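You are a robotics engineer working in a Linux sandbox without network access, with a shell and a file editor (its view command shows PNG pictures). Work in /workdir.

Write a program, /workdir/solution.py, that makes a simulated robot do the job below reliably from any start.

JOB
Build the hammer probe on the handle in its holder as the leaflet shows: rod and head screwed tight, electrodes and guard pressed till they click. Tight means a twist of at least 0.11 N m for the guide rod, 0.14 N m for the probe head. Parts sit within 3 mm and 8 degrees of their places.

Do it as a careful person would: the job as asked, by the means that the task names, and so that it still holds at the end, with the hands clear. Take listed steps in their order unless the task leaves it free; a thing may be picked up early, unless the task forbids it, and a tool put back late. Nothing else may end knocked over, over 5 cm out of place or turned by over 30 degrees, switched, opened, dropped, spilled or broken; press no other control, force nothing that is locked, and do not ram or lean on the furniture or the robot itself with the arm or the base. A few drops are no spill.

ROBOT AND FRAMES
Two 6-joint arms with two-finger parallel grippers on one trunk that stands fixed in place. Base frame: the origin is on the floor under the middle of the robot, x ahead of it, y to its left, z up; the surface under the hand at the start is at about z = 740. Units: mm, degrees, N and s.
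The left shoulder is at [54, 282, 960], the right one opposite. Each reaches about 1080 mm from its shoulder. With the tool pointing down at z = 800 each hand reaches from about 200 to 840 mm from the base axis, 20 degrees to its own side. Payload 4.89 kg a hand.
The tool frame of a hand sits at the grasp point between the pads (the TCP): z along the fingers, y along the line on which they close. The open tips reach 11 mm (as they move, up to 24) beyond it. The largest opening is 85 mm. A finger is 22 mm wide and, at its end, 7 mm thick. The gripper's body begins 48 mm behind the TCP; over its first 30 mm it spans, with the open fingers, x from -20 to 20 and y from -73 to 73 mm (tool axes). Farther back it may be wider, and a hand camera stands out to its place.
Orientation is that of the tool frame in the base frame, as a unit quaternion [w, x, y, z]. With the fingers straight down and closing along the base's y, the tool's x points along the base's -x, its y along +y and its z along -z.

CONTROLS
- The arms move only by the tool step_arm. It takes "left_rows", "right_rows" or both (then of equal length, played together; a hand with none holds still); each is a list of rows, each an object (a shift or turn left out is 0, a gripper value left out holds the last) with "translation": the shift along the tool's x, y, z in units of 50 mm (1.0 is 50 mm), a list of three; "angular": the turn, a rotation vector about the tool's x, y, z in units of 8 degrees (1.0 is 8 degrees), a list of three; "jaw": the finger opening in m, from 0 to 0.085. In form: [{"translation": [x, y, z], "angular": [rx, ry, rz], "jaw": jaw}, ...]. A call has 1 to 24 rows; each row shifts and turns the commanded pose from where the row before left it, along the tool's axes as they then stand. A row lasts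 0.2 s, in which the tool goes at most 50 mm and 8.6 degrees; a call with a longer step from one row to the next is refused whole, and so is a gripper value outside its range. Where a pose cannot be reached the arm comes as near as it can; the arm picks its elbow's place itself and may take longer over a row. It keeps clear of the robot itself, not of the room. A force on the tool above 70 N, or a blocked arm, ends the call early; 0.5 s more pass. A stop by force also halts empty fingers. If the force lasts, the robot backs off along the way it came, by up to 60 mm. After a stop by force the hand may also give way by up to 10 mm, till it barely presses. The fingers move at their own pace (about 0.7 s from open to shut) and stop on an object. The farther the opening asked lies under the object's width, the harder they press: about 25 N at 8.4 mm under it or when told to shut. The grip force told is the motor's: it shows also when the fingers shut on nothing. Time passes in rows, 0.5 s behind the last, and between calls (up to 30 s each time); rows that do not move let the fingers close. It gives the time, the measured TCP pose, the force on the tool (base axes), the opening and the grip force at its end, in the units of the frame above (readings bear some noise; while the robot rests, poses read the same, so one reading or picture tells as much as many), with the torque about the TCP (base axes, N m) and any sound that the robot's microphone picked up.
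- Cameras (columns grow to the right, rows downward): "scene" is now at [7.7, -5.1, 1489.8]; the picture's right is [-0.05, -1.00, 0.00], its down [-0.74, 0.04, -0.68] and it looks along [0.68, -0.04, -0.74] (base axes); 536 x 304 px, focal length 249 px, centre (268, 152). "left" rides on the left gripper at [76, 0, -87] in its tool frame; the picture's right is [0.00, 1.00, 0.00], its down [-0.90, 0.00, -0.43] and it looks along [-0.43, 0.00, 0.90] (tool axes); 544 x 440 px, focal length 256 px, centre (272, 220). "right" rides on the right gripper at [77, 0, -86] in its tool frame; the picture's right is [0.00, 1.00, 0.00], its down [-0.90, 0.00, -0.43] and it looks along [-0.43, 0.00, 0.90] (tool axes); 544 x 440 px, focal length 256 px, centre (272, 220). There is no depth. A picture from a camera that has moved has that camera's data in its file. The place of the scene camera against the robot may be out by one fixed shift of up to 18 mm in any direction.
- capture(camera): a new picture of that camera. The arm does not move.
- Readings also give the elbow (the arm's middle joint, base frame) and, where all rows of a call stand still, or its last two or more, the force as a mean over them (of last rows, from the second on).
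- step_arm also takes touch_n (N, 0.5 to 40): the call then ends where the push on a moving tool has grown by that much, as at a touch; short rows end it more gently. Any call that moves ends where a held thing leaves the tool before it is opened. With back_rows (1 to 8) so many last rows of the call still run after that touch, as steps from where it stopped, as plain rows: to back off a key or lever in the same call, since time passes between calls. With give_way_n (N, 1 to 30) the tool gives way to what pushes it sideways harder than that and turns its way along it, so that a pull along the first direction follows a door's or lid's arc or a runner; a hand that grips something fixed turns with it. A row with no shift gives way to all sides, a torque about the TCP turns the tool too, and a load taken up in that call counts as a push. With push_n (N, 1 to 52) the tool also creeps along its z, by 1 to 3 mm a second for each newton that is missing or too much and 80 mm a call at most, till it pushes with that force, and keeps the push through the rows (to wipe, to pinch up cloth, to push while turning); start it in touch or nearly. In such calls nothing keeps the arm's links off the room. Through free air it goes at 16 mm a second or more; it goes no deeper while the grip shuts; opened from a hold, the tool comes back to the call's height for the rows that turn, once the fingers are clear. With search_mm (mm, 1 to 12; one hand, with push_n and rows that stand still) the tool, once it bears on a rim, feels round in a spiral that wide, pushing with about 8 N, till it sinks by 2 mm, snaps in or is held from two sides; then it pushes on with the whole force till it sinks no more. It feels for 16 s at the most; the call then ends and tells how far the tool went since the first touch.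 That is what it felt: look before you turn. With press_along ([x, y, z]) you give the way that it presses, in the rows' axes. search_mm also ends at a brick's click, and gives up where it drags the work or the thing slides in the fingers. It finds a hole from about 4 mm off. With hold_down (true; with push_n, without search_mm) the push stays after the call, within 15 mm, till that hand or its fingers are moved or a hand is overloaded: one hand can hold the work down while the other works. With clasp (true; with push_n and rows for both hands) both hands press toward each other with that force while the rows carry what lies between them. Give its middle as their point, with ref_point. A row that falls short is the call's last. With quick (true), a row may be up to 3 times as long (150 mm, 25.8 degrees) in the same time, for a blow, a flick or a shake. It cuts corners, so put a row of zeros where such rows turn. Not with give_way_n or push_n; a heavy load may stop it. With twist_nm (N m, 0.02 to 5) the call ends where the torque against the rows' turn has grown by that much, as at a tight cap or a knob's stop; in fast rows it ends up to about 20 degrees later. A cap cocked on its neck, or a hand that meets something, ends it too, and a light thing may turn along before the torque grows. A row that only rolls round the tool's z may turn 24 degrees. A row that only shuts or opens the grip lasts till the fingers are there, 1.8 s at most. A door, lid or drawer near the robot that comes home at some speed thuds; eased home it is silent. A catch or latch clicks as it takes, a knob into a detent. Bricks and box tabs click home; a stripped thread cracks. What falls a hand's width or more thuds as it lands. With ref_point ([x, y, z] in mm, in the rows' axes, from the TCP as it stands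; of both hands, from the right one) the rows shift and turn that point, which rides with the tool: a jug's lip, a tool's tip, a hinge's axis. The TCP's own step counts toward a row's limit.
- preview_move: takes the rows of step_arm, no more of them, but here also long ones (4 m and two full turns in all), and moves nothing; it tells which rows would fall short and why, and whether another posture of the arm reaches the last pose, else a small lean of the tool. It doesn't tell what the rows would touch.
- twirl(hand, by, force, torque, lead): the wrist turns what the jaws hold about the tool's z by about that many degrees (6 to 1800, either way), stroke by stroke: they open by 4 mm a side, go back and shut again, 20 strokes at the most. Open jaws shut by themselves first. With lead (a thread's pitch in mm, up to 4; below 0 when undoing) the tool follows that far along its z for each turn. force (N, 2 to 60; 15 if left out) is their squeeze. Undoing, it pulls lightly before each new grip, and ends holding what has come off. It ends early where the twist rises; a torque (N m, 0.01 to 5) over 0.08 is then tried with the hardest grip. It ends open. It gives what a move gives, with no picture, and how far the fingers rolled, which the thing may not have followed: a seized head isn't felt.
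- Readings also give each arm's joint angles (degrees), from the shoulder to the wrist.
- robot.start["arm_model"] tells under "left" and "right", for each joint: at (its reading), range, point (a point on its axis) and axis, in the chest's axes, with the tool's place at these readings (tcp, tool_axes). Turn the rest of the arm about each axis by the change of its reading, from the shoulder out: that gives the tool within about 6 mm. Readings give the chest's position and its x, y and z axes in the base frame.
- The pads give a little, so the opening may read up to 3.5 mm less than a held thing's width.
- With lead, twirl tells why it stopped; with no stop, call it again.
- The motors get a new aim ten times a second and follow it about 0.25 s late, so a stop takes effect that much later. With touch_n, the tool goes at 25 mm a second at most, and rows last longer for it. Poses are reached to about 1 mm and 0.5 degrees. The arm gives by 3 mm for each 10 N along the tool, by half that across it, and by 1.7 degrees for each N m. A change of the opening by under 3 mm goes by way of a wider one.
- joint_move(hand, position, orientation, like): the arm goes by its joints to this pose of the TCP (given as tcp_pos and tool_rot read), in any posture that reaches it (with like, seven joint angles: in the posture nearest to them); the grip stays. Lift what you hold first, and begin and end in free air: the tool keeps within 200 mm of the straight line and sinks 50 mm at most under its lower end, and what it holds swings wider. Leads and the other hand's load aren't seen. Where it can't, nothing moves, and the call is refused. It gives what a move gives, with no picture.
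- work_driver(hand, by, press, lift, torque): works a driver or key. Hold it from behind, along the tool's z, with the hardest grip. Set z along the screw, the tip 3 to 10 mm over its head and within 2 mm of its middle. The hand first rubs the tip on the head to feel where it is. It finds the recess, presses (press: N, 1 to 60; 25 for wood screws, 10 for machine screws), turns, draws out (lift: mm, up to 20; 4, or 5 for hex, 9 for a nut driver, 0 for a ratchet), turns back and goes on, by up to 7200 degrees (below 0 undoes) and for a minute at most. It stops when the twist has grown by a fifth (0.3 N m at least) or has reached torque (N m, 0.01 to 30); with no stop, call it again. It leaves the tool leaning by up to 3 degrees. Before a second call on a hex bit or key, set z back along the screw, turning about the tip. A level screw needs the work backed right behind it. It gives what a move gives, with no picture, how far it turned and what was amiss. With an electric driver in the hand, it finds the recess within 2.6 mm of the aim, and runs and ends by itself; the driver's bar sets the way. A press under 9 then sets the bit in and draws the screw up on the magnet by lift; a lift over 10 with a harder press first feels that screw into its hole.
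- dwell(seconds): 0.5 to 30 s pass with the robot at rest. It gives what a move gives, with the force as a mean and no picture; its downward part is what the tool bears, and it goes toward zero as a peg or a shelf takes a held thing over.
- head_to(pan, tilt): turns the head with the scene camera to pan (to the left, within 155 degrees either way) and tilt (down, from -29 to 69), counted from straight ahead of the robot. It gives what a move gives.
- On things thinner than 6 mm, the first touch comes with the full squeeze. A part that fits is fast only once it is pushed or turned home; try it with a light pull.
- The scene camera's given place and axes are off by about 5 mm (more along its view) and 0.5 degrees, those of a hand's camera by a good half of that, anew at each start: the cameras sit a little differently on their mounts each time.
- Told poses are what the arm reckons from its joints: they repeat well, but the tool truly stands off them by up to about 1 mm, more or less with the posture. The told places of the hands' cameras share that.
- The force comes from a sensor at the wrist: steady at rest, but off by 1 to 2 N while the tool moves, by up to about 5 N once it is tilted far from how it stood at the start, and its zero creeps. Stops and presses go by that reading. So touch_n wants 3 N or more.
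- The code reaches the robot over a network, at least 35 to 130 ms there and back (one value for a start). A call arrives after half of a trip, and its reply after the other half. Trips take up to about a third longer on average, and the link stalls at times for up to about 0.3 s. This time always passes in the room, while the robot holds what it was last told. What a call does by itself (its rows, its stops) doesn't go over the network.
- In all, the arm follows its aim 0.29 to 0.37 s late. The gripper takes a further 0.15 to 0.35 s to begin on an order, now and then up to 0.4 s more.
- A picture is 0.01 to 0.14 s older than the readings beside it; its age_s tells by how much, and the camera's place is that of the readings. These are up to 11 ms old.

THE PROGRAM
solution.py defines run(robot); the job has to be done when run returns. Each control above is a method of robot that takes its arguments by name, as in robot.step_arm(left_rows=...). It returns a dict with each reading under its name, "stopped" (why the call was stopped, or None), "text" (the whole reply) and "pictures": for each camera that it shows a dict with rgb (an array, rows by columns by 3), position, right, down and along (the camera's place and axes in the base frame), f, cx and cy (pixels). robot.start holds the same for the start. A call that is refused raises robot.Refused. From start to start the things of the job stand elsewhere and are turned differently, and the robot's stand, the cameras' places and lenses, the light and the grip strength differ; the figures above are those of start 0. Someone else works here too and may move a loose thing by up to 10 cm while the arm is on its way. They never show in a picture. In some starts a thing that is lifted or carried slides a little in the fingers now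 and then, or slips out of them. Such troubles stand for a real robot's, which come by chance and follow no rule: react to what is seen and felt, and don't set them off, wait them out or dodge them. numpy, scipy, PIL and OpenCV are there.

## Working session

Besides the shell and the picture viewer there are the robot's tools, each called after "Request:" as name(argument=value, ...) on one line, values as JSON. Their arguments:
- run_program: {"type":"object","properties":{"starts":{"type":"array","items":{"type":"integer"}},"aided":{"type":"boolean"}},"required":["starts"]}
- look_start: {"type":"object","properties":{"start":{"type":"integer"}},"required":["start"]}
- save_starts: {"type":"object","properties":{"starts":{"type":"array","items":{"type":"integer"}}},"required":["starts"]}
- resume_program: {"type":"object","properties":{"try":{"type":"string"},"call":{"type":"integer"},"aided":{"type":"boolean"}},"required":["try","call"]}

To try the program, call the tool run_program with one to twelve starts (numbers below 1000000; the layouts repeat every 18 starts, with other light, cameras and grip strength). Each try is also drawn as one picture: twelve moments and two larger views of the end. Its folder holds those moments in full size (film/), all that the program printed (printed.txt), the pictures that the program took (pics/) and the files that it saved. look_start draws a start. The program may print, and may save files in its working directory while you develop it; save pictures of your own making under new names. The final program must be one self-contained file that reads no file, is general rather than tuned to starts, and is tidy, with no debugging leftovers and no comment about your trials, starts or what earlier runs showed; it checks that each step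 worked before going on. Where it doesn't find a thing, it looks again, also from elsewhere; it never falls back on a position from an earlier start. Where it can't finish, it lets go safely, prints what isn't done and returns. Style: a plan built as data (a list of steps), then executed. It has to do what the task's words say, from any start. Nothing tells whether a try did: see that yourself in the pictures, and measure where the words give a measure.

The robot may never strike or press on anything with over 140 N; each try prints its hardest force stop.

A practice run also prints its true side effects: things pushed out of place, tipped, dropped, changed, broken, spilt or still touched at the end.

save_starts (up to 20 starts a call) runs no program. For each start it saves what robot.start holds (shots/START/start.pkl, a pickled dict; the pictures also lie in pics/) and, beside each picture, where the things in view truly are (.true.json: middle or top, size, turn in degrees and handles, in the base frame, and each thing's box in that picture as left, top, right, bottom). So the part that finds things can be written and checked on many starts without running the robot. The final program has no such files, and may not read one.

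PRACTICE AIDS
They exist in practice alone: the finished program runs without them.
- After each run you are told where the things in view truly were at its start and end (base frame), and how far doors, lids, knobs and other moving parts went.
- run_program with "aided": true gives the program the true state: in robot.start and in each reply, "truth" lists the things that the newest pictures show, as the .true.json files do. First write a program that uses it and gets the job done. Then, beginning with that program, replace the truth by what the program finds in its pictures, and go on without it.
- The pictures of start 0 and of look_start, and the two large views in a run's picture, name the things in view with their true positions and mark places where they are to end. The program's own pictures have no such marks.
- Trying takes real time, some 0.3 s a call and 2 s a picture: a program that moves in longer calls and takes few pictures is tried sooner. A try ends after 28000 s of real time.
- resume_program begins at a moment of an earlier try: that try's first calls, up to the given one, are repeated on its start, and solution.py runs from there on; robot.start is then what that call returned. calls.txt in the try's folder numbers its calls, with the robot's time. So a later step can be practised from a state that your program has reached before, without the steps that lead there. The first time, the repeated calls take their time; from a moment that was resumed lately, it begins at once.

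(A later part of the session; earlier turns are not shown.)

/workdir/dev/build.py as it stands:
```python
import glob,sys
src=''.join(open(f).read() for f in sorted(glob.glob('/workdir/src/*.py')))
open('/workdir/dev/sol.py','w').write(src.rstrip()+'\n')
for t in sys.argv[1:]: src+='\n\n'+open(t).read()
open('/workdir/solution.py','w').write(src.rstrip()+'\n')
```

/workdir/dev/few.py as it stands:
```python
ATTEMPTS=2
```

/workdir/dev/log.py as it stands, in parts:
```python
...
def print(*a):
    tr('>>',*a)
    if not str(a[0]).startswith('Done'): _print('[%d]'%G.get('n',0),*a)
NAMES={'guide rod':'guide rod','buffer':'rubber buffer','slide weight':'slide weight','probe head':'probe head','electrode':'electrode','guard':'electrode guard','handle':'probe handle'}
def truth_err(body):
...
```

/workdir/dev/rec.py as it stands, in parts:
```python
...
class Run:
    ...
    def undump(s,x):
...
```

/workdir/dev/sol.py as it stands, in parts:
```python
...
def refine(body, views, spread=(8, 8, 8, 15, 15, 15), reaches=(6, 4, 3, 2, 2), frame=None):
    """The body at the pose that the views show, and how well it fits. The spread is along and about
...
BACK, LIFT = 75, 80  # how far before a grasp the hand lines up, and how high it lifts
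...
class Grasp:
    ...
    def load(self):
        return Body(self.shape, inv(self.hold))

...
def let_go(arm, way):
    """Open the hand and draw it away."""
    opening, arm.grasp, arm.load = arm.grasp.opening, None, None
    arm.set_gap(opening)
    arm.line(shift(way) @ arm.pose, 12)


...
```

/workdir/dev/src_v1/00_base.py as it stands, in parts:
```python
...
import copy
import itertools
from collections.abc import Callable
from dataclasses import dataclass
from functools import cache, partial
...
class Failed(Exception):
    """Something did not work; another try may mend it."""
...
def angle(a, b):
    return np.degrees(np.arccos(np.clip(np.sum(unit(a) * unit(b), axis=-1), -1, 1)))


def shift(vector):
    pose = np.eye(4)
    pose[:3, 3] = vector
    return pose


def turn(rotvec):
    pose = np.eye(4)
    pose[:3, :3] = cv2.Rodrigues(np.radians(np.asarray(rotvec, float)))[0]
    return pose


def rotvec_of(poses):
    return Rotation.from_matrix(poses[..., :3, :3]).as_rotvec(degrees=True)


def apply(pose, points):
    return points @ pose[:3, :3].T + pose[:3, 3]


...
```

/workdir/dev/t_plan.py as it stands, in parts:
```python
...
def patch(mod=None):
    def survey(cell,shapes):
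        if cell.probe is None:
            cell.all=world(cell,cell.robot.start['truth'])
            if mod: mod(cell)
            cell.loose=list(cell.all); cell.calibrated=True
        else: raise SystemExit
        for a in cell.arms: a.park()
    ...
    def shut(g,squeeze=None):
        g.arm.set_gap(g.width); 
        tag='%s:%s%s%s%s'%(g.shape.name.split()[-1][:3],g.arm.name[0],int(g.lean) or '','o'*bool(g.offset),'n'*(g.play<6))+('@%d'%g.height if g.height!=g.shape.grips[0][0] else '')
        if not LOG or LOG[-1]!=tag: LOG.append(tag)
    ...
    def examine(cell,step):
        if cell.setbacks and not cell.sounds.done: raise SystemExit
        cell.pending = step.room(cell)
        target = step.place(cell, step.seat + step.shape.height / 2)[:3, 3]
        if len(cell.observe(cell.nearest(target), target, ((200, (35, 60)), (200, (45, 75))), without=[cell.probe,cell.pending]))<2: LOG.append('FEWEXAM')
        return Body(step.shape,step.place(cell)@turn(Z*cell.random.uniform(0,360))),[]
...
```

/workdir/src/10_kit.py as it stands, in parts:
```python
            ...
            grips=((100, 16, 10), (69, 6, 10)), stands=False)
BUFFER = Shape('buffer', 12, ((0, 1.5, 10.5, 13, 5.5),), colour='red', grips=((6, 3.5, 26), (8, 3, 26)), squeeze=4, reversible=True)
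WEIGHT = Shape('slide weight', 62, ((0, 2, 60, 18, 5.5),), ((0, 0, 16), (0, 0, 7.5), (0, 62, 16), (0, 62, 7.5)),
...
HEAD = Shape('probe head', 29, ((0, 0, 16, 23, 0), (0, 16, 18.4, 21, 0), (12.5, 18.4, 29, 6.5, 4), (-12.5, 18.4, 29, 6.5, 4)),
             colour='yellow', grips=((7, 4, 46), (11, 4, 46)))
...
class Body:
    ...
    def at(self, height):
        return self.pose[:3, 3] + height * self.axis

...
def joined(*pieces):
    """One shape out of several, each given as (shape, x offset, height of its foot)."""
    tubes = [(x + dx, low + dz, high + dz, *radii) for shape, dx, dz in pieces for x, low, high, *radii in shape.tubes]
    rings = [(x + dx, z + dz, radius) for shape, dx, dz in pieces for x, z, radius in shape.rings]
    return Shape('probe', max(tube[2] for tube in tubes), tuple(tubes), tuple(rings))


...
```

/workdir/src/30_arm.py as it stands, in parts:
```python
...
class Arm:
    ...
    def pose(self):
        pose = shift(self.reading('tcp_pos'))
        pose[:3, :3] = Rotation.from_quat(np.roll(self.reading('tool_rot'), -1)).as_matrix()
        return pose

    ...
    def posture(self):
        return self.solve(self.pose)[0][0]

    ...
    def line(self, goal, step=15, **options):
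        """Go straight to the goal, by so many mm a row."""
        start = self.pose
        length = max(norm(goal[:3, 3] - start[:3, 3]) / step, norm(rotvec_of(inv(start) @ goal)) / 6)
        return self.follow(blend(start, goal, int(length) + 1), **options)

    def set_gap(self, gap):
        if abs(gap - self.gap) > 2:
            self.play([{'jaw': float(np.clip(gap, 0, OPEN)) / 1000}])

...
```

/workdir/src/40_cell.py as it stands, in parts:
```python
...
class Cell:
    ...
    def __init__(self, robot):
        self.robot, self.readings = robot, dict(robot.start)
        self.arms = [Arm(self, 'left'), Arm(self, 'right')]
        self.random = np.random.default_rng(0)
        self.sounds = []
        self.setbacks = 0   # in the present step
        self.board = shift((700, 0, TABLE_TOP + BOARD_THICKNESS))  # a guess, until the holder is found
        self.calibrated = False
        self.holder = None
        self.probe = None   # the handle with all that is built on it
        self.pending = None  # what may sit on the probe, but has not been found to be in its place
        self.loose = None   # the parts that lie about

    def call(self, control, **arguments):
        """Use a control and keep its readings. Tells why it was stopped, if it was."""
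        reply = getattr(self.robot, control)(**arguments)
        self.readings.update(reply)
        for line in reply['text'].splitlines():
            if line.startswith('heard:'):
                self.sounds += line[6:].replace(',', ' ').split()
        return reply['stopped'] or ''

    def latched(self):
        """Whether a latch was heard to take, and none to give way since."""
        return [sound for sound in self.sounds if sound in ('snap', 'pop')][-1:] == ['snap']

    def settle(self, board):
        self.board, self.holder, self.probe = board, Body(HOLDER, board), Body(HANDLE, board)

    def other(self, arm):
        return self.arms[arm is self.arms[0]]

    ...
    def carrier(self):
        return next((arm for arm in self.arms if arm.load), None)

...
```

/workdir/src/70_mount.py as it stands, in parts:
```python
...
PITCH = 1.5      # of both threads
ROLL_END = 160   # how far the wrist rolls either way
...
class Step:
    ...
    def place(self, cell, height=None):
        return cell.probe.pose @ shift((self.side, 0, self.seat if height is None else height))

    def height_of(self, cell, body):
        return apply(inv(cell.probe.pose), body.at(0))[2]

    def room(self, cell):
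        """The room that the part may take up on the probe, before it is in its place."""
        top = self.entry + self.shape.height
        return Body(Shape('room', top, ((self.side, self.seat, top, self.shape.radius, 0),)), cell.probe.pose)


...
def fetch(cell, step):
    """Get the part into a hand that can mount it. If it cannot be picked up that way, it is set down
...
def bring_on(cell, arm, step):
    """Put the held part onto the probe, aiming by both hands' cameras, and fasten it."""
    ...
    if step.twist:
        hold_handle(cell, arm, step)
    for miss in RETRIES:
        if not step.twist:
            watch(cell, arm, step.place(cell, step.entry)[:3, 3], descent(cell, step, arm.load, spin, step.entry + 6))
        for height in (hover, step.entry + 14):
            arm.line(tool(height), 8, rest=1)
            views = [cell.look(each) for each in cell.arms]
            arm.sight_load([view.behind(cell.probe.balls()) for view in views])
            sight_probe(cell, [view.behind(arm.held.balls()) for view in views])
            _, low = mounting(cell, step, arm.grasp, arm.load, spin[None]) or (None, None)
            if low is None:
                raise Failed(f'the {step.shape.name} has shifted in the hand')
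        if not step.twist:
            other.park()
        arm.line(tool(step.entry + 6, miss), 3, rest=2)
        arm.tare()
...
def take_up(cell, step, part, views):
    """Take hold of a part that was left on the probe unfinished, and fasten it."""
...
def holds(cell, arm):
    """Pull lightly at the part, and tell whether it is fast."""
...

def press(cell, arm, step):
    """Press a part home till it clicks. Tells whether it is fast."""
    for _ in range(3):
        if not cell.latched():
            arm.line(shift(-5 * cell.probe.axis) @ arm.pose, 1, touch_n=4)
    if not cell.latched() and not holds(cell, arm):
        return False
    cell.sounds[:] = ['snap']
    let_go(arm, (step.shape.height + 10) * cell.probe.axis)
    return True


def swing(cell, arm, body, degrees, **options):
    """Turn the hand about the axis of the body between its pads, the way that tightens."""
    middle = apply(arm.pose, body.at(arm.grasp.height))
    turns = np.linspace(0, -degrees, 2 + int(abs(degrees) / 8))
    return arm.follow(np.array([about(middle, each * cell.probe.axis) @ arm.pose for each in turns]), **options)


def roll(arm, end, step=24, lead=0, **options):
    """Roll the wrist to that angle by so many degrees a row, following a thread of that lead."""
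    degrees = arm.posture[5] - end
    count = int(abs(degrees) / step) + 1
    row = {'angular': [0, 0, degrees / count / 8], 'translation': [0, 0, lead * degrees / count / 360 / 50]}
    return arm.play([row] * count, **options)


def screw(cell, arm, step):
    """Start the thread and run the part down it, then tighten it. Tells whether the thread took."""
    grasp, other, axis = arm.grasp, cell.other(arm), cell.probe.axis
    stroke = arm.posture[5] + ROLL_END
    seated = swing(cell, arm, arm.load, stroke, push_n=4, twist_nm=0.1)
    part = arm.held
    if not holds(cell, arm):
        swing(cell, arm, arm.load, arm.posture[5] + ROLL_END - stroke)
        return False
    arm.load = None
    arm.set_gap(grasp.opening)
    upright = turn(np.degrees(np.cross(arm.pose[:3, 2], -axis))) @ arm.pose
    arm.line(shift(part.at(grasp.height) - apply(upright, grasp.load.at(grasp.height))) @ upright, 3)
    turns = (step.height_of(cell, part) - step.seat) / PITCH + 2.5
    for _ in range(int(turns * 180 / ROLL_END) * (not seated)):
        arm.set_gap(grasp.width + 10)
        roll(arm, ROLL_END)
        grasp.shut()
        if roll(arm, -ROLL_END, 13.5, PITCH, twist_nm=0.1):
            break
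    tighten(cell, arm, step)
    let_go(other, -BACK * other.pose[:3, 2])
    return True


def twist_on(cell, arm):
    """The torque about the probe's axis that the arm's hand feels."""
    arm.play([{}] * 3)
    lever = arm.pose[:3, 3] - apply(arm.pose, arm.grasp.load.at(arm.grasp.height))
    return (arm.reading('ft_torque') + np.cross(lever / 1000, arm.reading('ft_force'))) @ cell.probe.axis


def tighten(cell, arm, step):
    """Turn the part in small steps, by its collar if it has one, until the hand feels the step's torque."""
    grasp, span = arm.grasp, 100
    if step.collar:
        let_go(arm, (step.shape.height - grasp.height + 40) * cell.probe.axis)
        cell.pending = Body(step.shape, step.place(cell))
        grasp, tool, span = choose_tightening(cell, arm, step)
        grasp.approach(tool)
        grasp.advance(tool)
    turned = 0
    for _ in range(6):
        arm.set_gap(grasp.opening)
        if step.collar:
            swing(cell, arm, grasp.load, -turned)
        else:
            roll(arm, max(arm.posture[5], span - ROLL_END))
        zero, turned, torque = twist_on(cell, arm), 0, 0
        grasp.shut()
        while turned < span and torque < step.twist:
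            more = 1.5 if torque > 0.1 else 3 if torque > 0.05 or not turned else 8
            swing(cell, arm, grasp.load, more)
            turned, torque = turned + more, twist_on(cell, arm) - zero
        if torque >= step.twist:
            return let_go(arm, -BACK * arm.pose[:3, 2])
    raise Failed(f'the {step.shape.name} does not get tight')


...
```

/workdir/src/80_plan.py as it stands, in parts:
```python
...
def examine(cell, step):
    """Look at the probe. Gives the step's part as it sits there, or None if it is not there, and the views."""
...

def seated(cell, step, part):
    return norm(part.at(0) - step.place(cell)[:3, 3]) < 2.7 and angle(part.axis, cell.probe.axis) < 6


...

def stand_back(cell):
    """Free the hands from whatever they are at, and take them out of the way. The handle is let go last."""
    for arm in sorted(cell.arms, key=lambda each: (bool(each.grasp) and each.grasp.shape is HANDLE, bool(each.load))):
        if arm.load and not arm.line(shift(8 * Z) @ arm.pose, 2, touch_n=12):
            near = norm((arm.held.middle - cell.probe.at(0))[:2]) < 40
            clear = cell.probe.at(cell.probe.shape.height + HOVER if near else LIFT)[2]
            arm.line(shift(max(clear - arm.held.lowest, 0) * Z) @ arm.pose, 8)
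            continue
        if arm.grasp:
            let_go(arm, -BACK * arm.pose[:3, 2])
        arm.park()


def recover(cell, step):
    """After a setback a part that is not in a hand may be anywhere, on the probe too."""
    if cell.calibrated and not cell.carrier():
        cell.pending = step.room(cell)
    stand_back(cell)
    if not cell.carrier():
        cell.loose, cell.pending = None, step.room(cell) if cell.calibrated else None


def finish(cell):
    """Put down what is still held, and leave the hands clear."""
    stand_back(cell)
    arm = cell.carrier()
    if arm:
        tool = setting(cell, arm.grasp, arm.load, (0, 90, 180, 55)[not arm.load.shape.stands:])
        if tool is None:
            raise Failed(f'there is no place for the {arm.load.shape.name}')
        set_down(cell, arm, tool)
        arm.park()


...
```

```bash
cd /workdir && python - <<'E'
def sub(p,a,b,n=1):
    p='/workdir/src/'+p; s=open(p).read(); assert s.count(a)>=1,(p,a); open(p,'w').write(s.replace(a,b) if n==0 else s.replace(a,b,n))
def between(p,a,b,new):
    p='/workdir/src/'+p; s=open(p).read(); i=s.index(a); j=s.index(b,i); open(p,'w').write(s[:i]+new+s[j:])
between('40_cell.py',"    def latched(self):","    def settle(","")
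sub('40_cell.py',"        self.sounds = []\n","        self.fast = False   # whether the present step's part has been felt or heard to be fast\n")
sub('40_cell.py',"""        for line in reply['text'].splitlines():
            if line.startswith('heard:'):
                self.sounds += line[6:].replace(',', ' ').split()
""","""        for sound in re.findall('snap|pop', reply['text'].partition('heard:')[2].partition('\\n')[0]):
            self.fast = sound == 'snap'
""")
sub('00_base.py',"import itertools\n","import itertools\nimport re\n")
between('70_mount.py',"def press(","def swing(",'''def press(cell, arm, step):
    """Press a part home till it clicks. Tells whether it is fast."""
    for _ in range(3):
        if not cell.fast:
            arm.line(shift(-5 * cell.probe.axis) @ arm.pose, 1, touch_n=4)
    if not cell.fast and not holds(cell, arm):
        return False
    cell.fast = True
    let_go(arm, (step.shape.height + 10) * cell.probe.axis)
    return True


''')
between('70_mount.py',"def screw(","def twist_on(",'''def screw(cell, arm, step):
    """Start the thread and run the part down it, then tighten it. Tells whether the thread took."""
    if step.collar or step.height_of(cell, arm.held) > step.seat + 2:
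        stroke = arm.posture[5] + ROLL_END
        swing(cell, arm, arm.load, stroke, push_n=4, twist_nm=0.12)
        part = arm.held
        if not holds(cell, arm):
            swing(cell, arm, arm.load, arm.posture[5] + ROLL_END - stroke)
            return False
        arm.load = None
        run_down(cell, arm, step, part)
    arm.load = None
    tighten(cell, arm, step)
    cell.fast = True
    let_go(cell.other(arm), -BACK * cell.other(arm).pose[:3, 2])
    return True


def run_down(cell, arm, step, part):
    """Centre the hand on the part, and turn it stroke by stroke until it meets its seat."""
    grasp = arm.grasp
    arm.set_gap(grasp.opening)
    upright = turn(np.degrees(np.cross(cell.probe.axis, arm.pose[:3, 2]))) @ arm.pose
    arm.line(shift(part.at(grasp.height) - apply(upright, grasp.load.at(grasp.height))) @ upright, 3)
    turns = (step.height_of(cell, part) - step.seat) / PITCH + 2.5
    for _ in range(int(turns * 180 / ROLL_END)):
        arm.set_gap(grasp.opening)
        roll(arm, ROLL_END)
        grasp.shut()
        if roll(arm, -ROLL_END, 13.5, PITCH, twist_nm=0.1):
            return


''')
sub('70_mount.py',"more = 1.5 if torque > 0.1 else 3 if torque > 0.05 or not turned else 8","more = 1.5 if torque > 0.1 or not turned else 3 if torque > 0.05 else 8")
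between('80_plan.py',"def seated(","def stand_back(",'''def is_done(cell, step, part):
    return (part is not None and (cell.fast or step.fasten is slide)
            and norm(part.at(0) - step.place(cell)[:3, 3]) < 2.7 and angle(part.axis, cell.probe.axis) < 6)


def carry_out(cell, step, shapes):
    """Do one step, or what a setback has left of it, and see that it is done."""
    part, views = examine(cell, step) if cell.pending else (None, [])
    if not is_done(cell, step, part):
        cell.fast = False
        if not cell.carrier() and all(body.shape is not step.shape for body in cell.loose or ()):
            survey(cell, shapes[bool(part):])
        if part:
            take_up(cell, step, part, views)
        else:
            bring_on(cell, fetch(cell, step), step)
        part, _ = examine(cell, step)
        if not is_done(cell, step, part):
            raise Failed(f'the {step.shape.name} is not fast in its place')
    spin = rotvec_of(inv(cell.probe.pose) @ part.pose) * Z * (step.shape is HEAD)
    cell.probe = Body(joined((cell.probe.shape, 0, 0), (step.shape, step.side, step.seat)), cell.probe.pose @ turn(spin))
    cell.pending, cell.fast = None, False


''')
between('80_plan.py',"def recover(","def finish(",'''def recover(cell, step):
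    """After a setback a part that is not in a hand may be anywhere, on the probe too."""
    stand_back(cell)
    if not cell.carrier():
        cell.loose, cell.pending = None, step.room(cell) if cell.calibrated else None


''')
s=open('/workdir/dev/t_plan.py').read()
s=s.replace("if cell.setbacks and not cell.sounds.done: raise SystemExit","if cell.setbacks and cell.loose is None: raise SystemExit\n        cell.fast=True")
open('/workdir/dev/t_plan.py','w').write(s)
E
python dev/build.py; cat > /tmp/t.py <<'E'
from rec import *
import dataclasses
NAMES={'buffer':'rubber buffer'}
variants={'old':BUFFER,
 'two':dataclasses.replace(BUFFER,tubes=((0,1.5,10.5,13,5.5),(0,0,12,11.5,7.3))),
 'two2':dataclasses.replace(BUFFER,tubes=((0,1.8,10.2,13,5.5),(0,0,12,11.2,7.3))),
 'rings':dataclasses.replace(BUFFER,rings=((0,0,11.3),(0,12,11.3))),
 }
res={k:[] for k in variants}
for st in (0,2,3,5):
    R=Run('018',st)
    for e in R.vis:
        if e[1]=='sight_load' and e[3][0][1][0]=='buffer':
            b,views=R.undump(e[3]); T=[t for v in views for t in v.truth if t['name']=='rubber buffer']
            t=min(T,key=lambda t:norm(b.middle-t['centre']))
            for k,sh in variants.items():
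                o=[]
                for vs in (views,[min(views,key=lambda v:norm(v.eye-b.middle))]):
                    x,sc=refine(Body(sh,b.pose),vs,*e[4]); o+=[*(x.middle-t['centre']),sc]
                res[k].append(o+[*(b.middle-t['centre'])])
for k,v in res.items(): v=np.array(v); print(k,'rms',np.sqrt((v**2).mean(0)).round(2),'max',np.abs(v).max(0).round(1))
E
dev/py /tmp/t.py
```

```text
old rms [0.79 1.04 1.57 0.44 0.96 0.85 1.49 0.5  0.77 0.82 1.43] max [1.8 2.2 3.4 0.5 2.1 1.8 2.8 0.6 1.8 2.2 3.2]
two rms [0.58 0.78 0.76 0.42 0.93 0.76 1.22 0.46 0.77 0.82 1.43] max [1.5 1.4 2.1 0.5 2.1 1.5 2.5 0.5 1.8 2.2 3.2]
two2 rms [0.67 0.82 0.82 0.4  0.88 0.56 0.84 0.43 0.77 0.82 1.43] max [1.5 1.5 2.  0.5 1.7 1.2 1.9 0.5 1.8 2.2 3.2]
rings rms [0.68 0.88 0.99 0.4  0.87 0.73 1.08 0.46 0.77 0.82 1.43] max [1.4 2.3 2.6 0.5 1.8 1.5 2.1 0.5 1.8 2.2 3.2]
```

```bash
cd /workdir && sed -i "s/((0, 1.5, 10.5, 13, 5.5),), colour='red', grips/((0, 1.5, 10.5, 13, 5.5), (0, 0, 12, 11.5, 7.3)), colour='red',\n               grips/" src/10_kit.py && echo "ATTEMPTS=4" > dev/few.py && python dev/build.py dev/log.py dev/few.py && dev/py dev/t_plan.py 7 13 16
```

```text
7 sim 638 calls 292 cpu 7 rod:l90@69 HAND_OVER rod:r han:l50 rod:r span24 rod:r50@25 buf:r24@8 wei:l buf:r hea:r han:l50 hea:r ele:r gua:r
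13 sim 669 calls 306 cpu 9 rod:l90@69 HAND_OVER rod:r han:l50 rod:r span24 rod:r50@25 buf:r12@8 wei:l buf:l hea:l han:r50 hea:l ele:l24 ele:r gua:r
16 sim 641 calls 294 cpu 8 rod:l90@69 HAND_OVER rod:r han:l50 rod:r span24 rod:r50@25 buf:r-12o wei:l buf:r hea:l han:r50 hea:l ele:r gua:r
```

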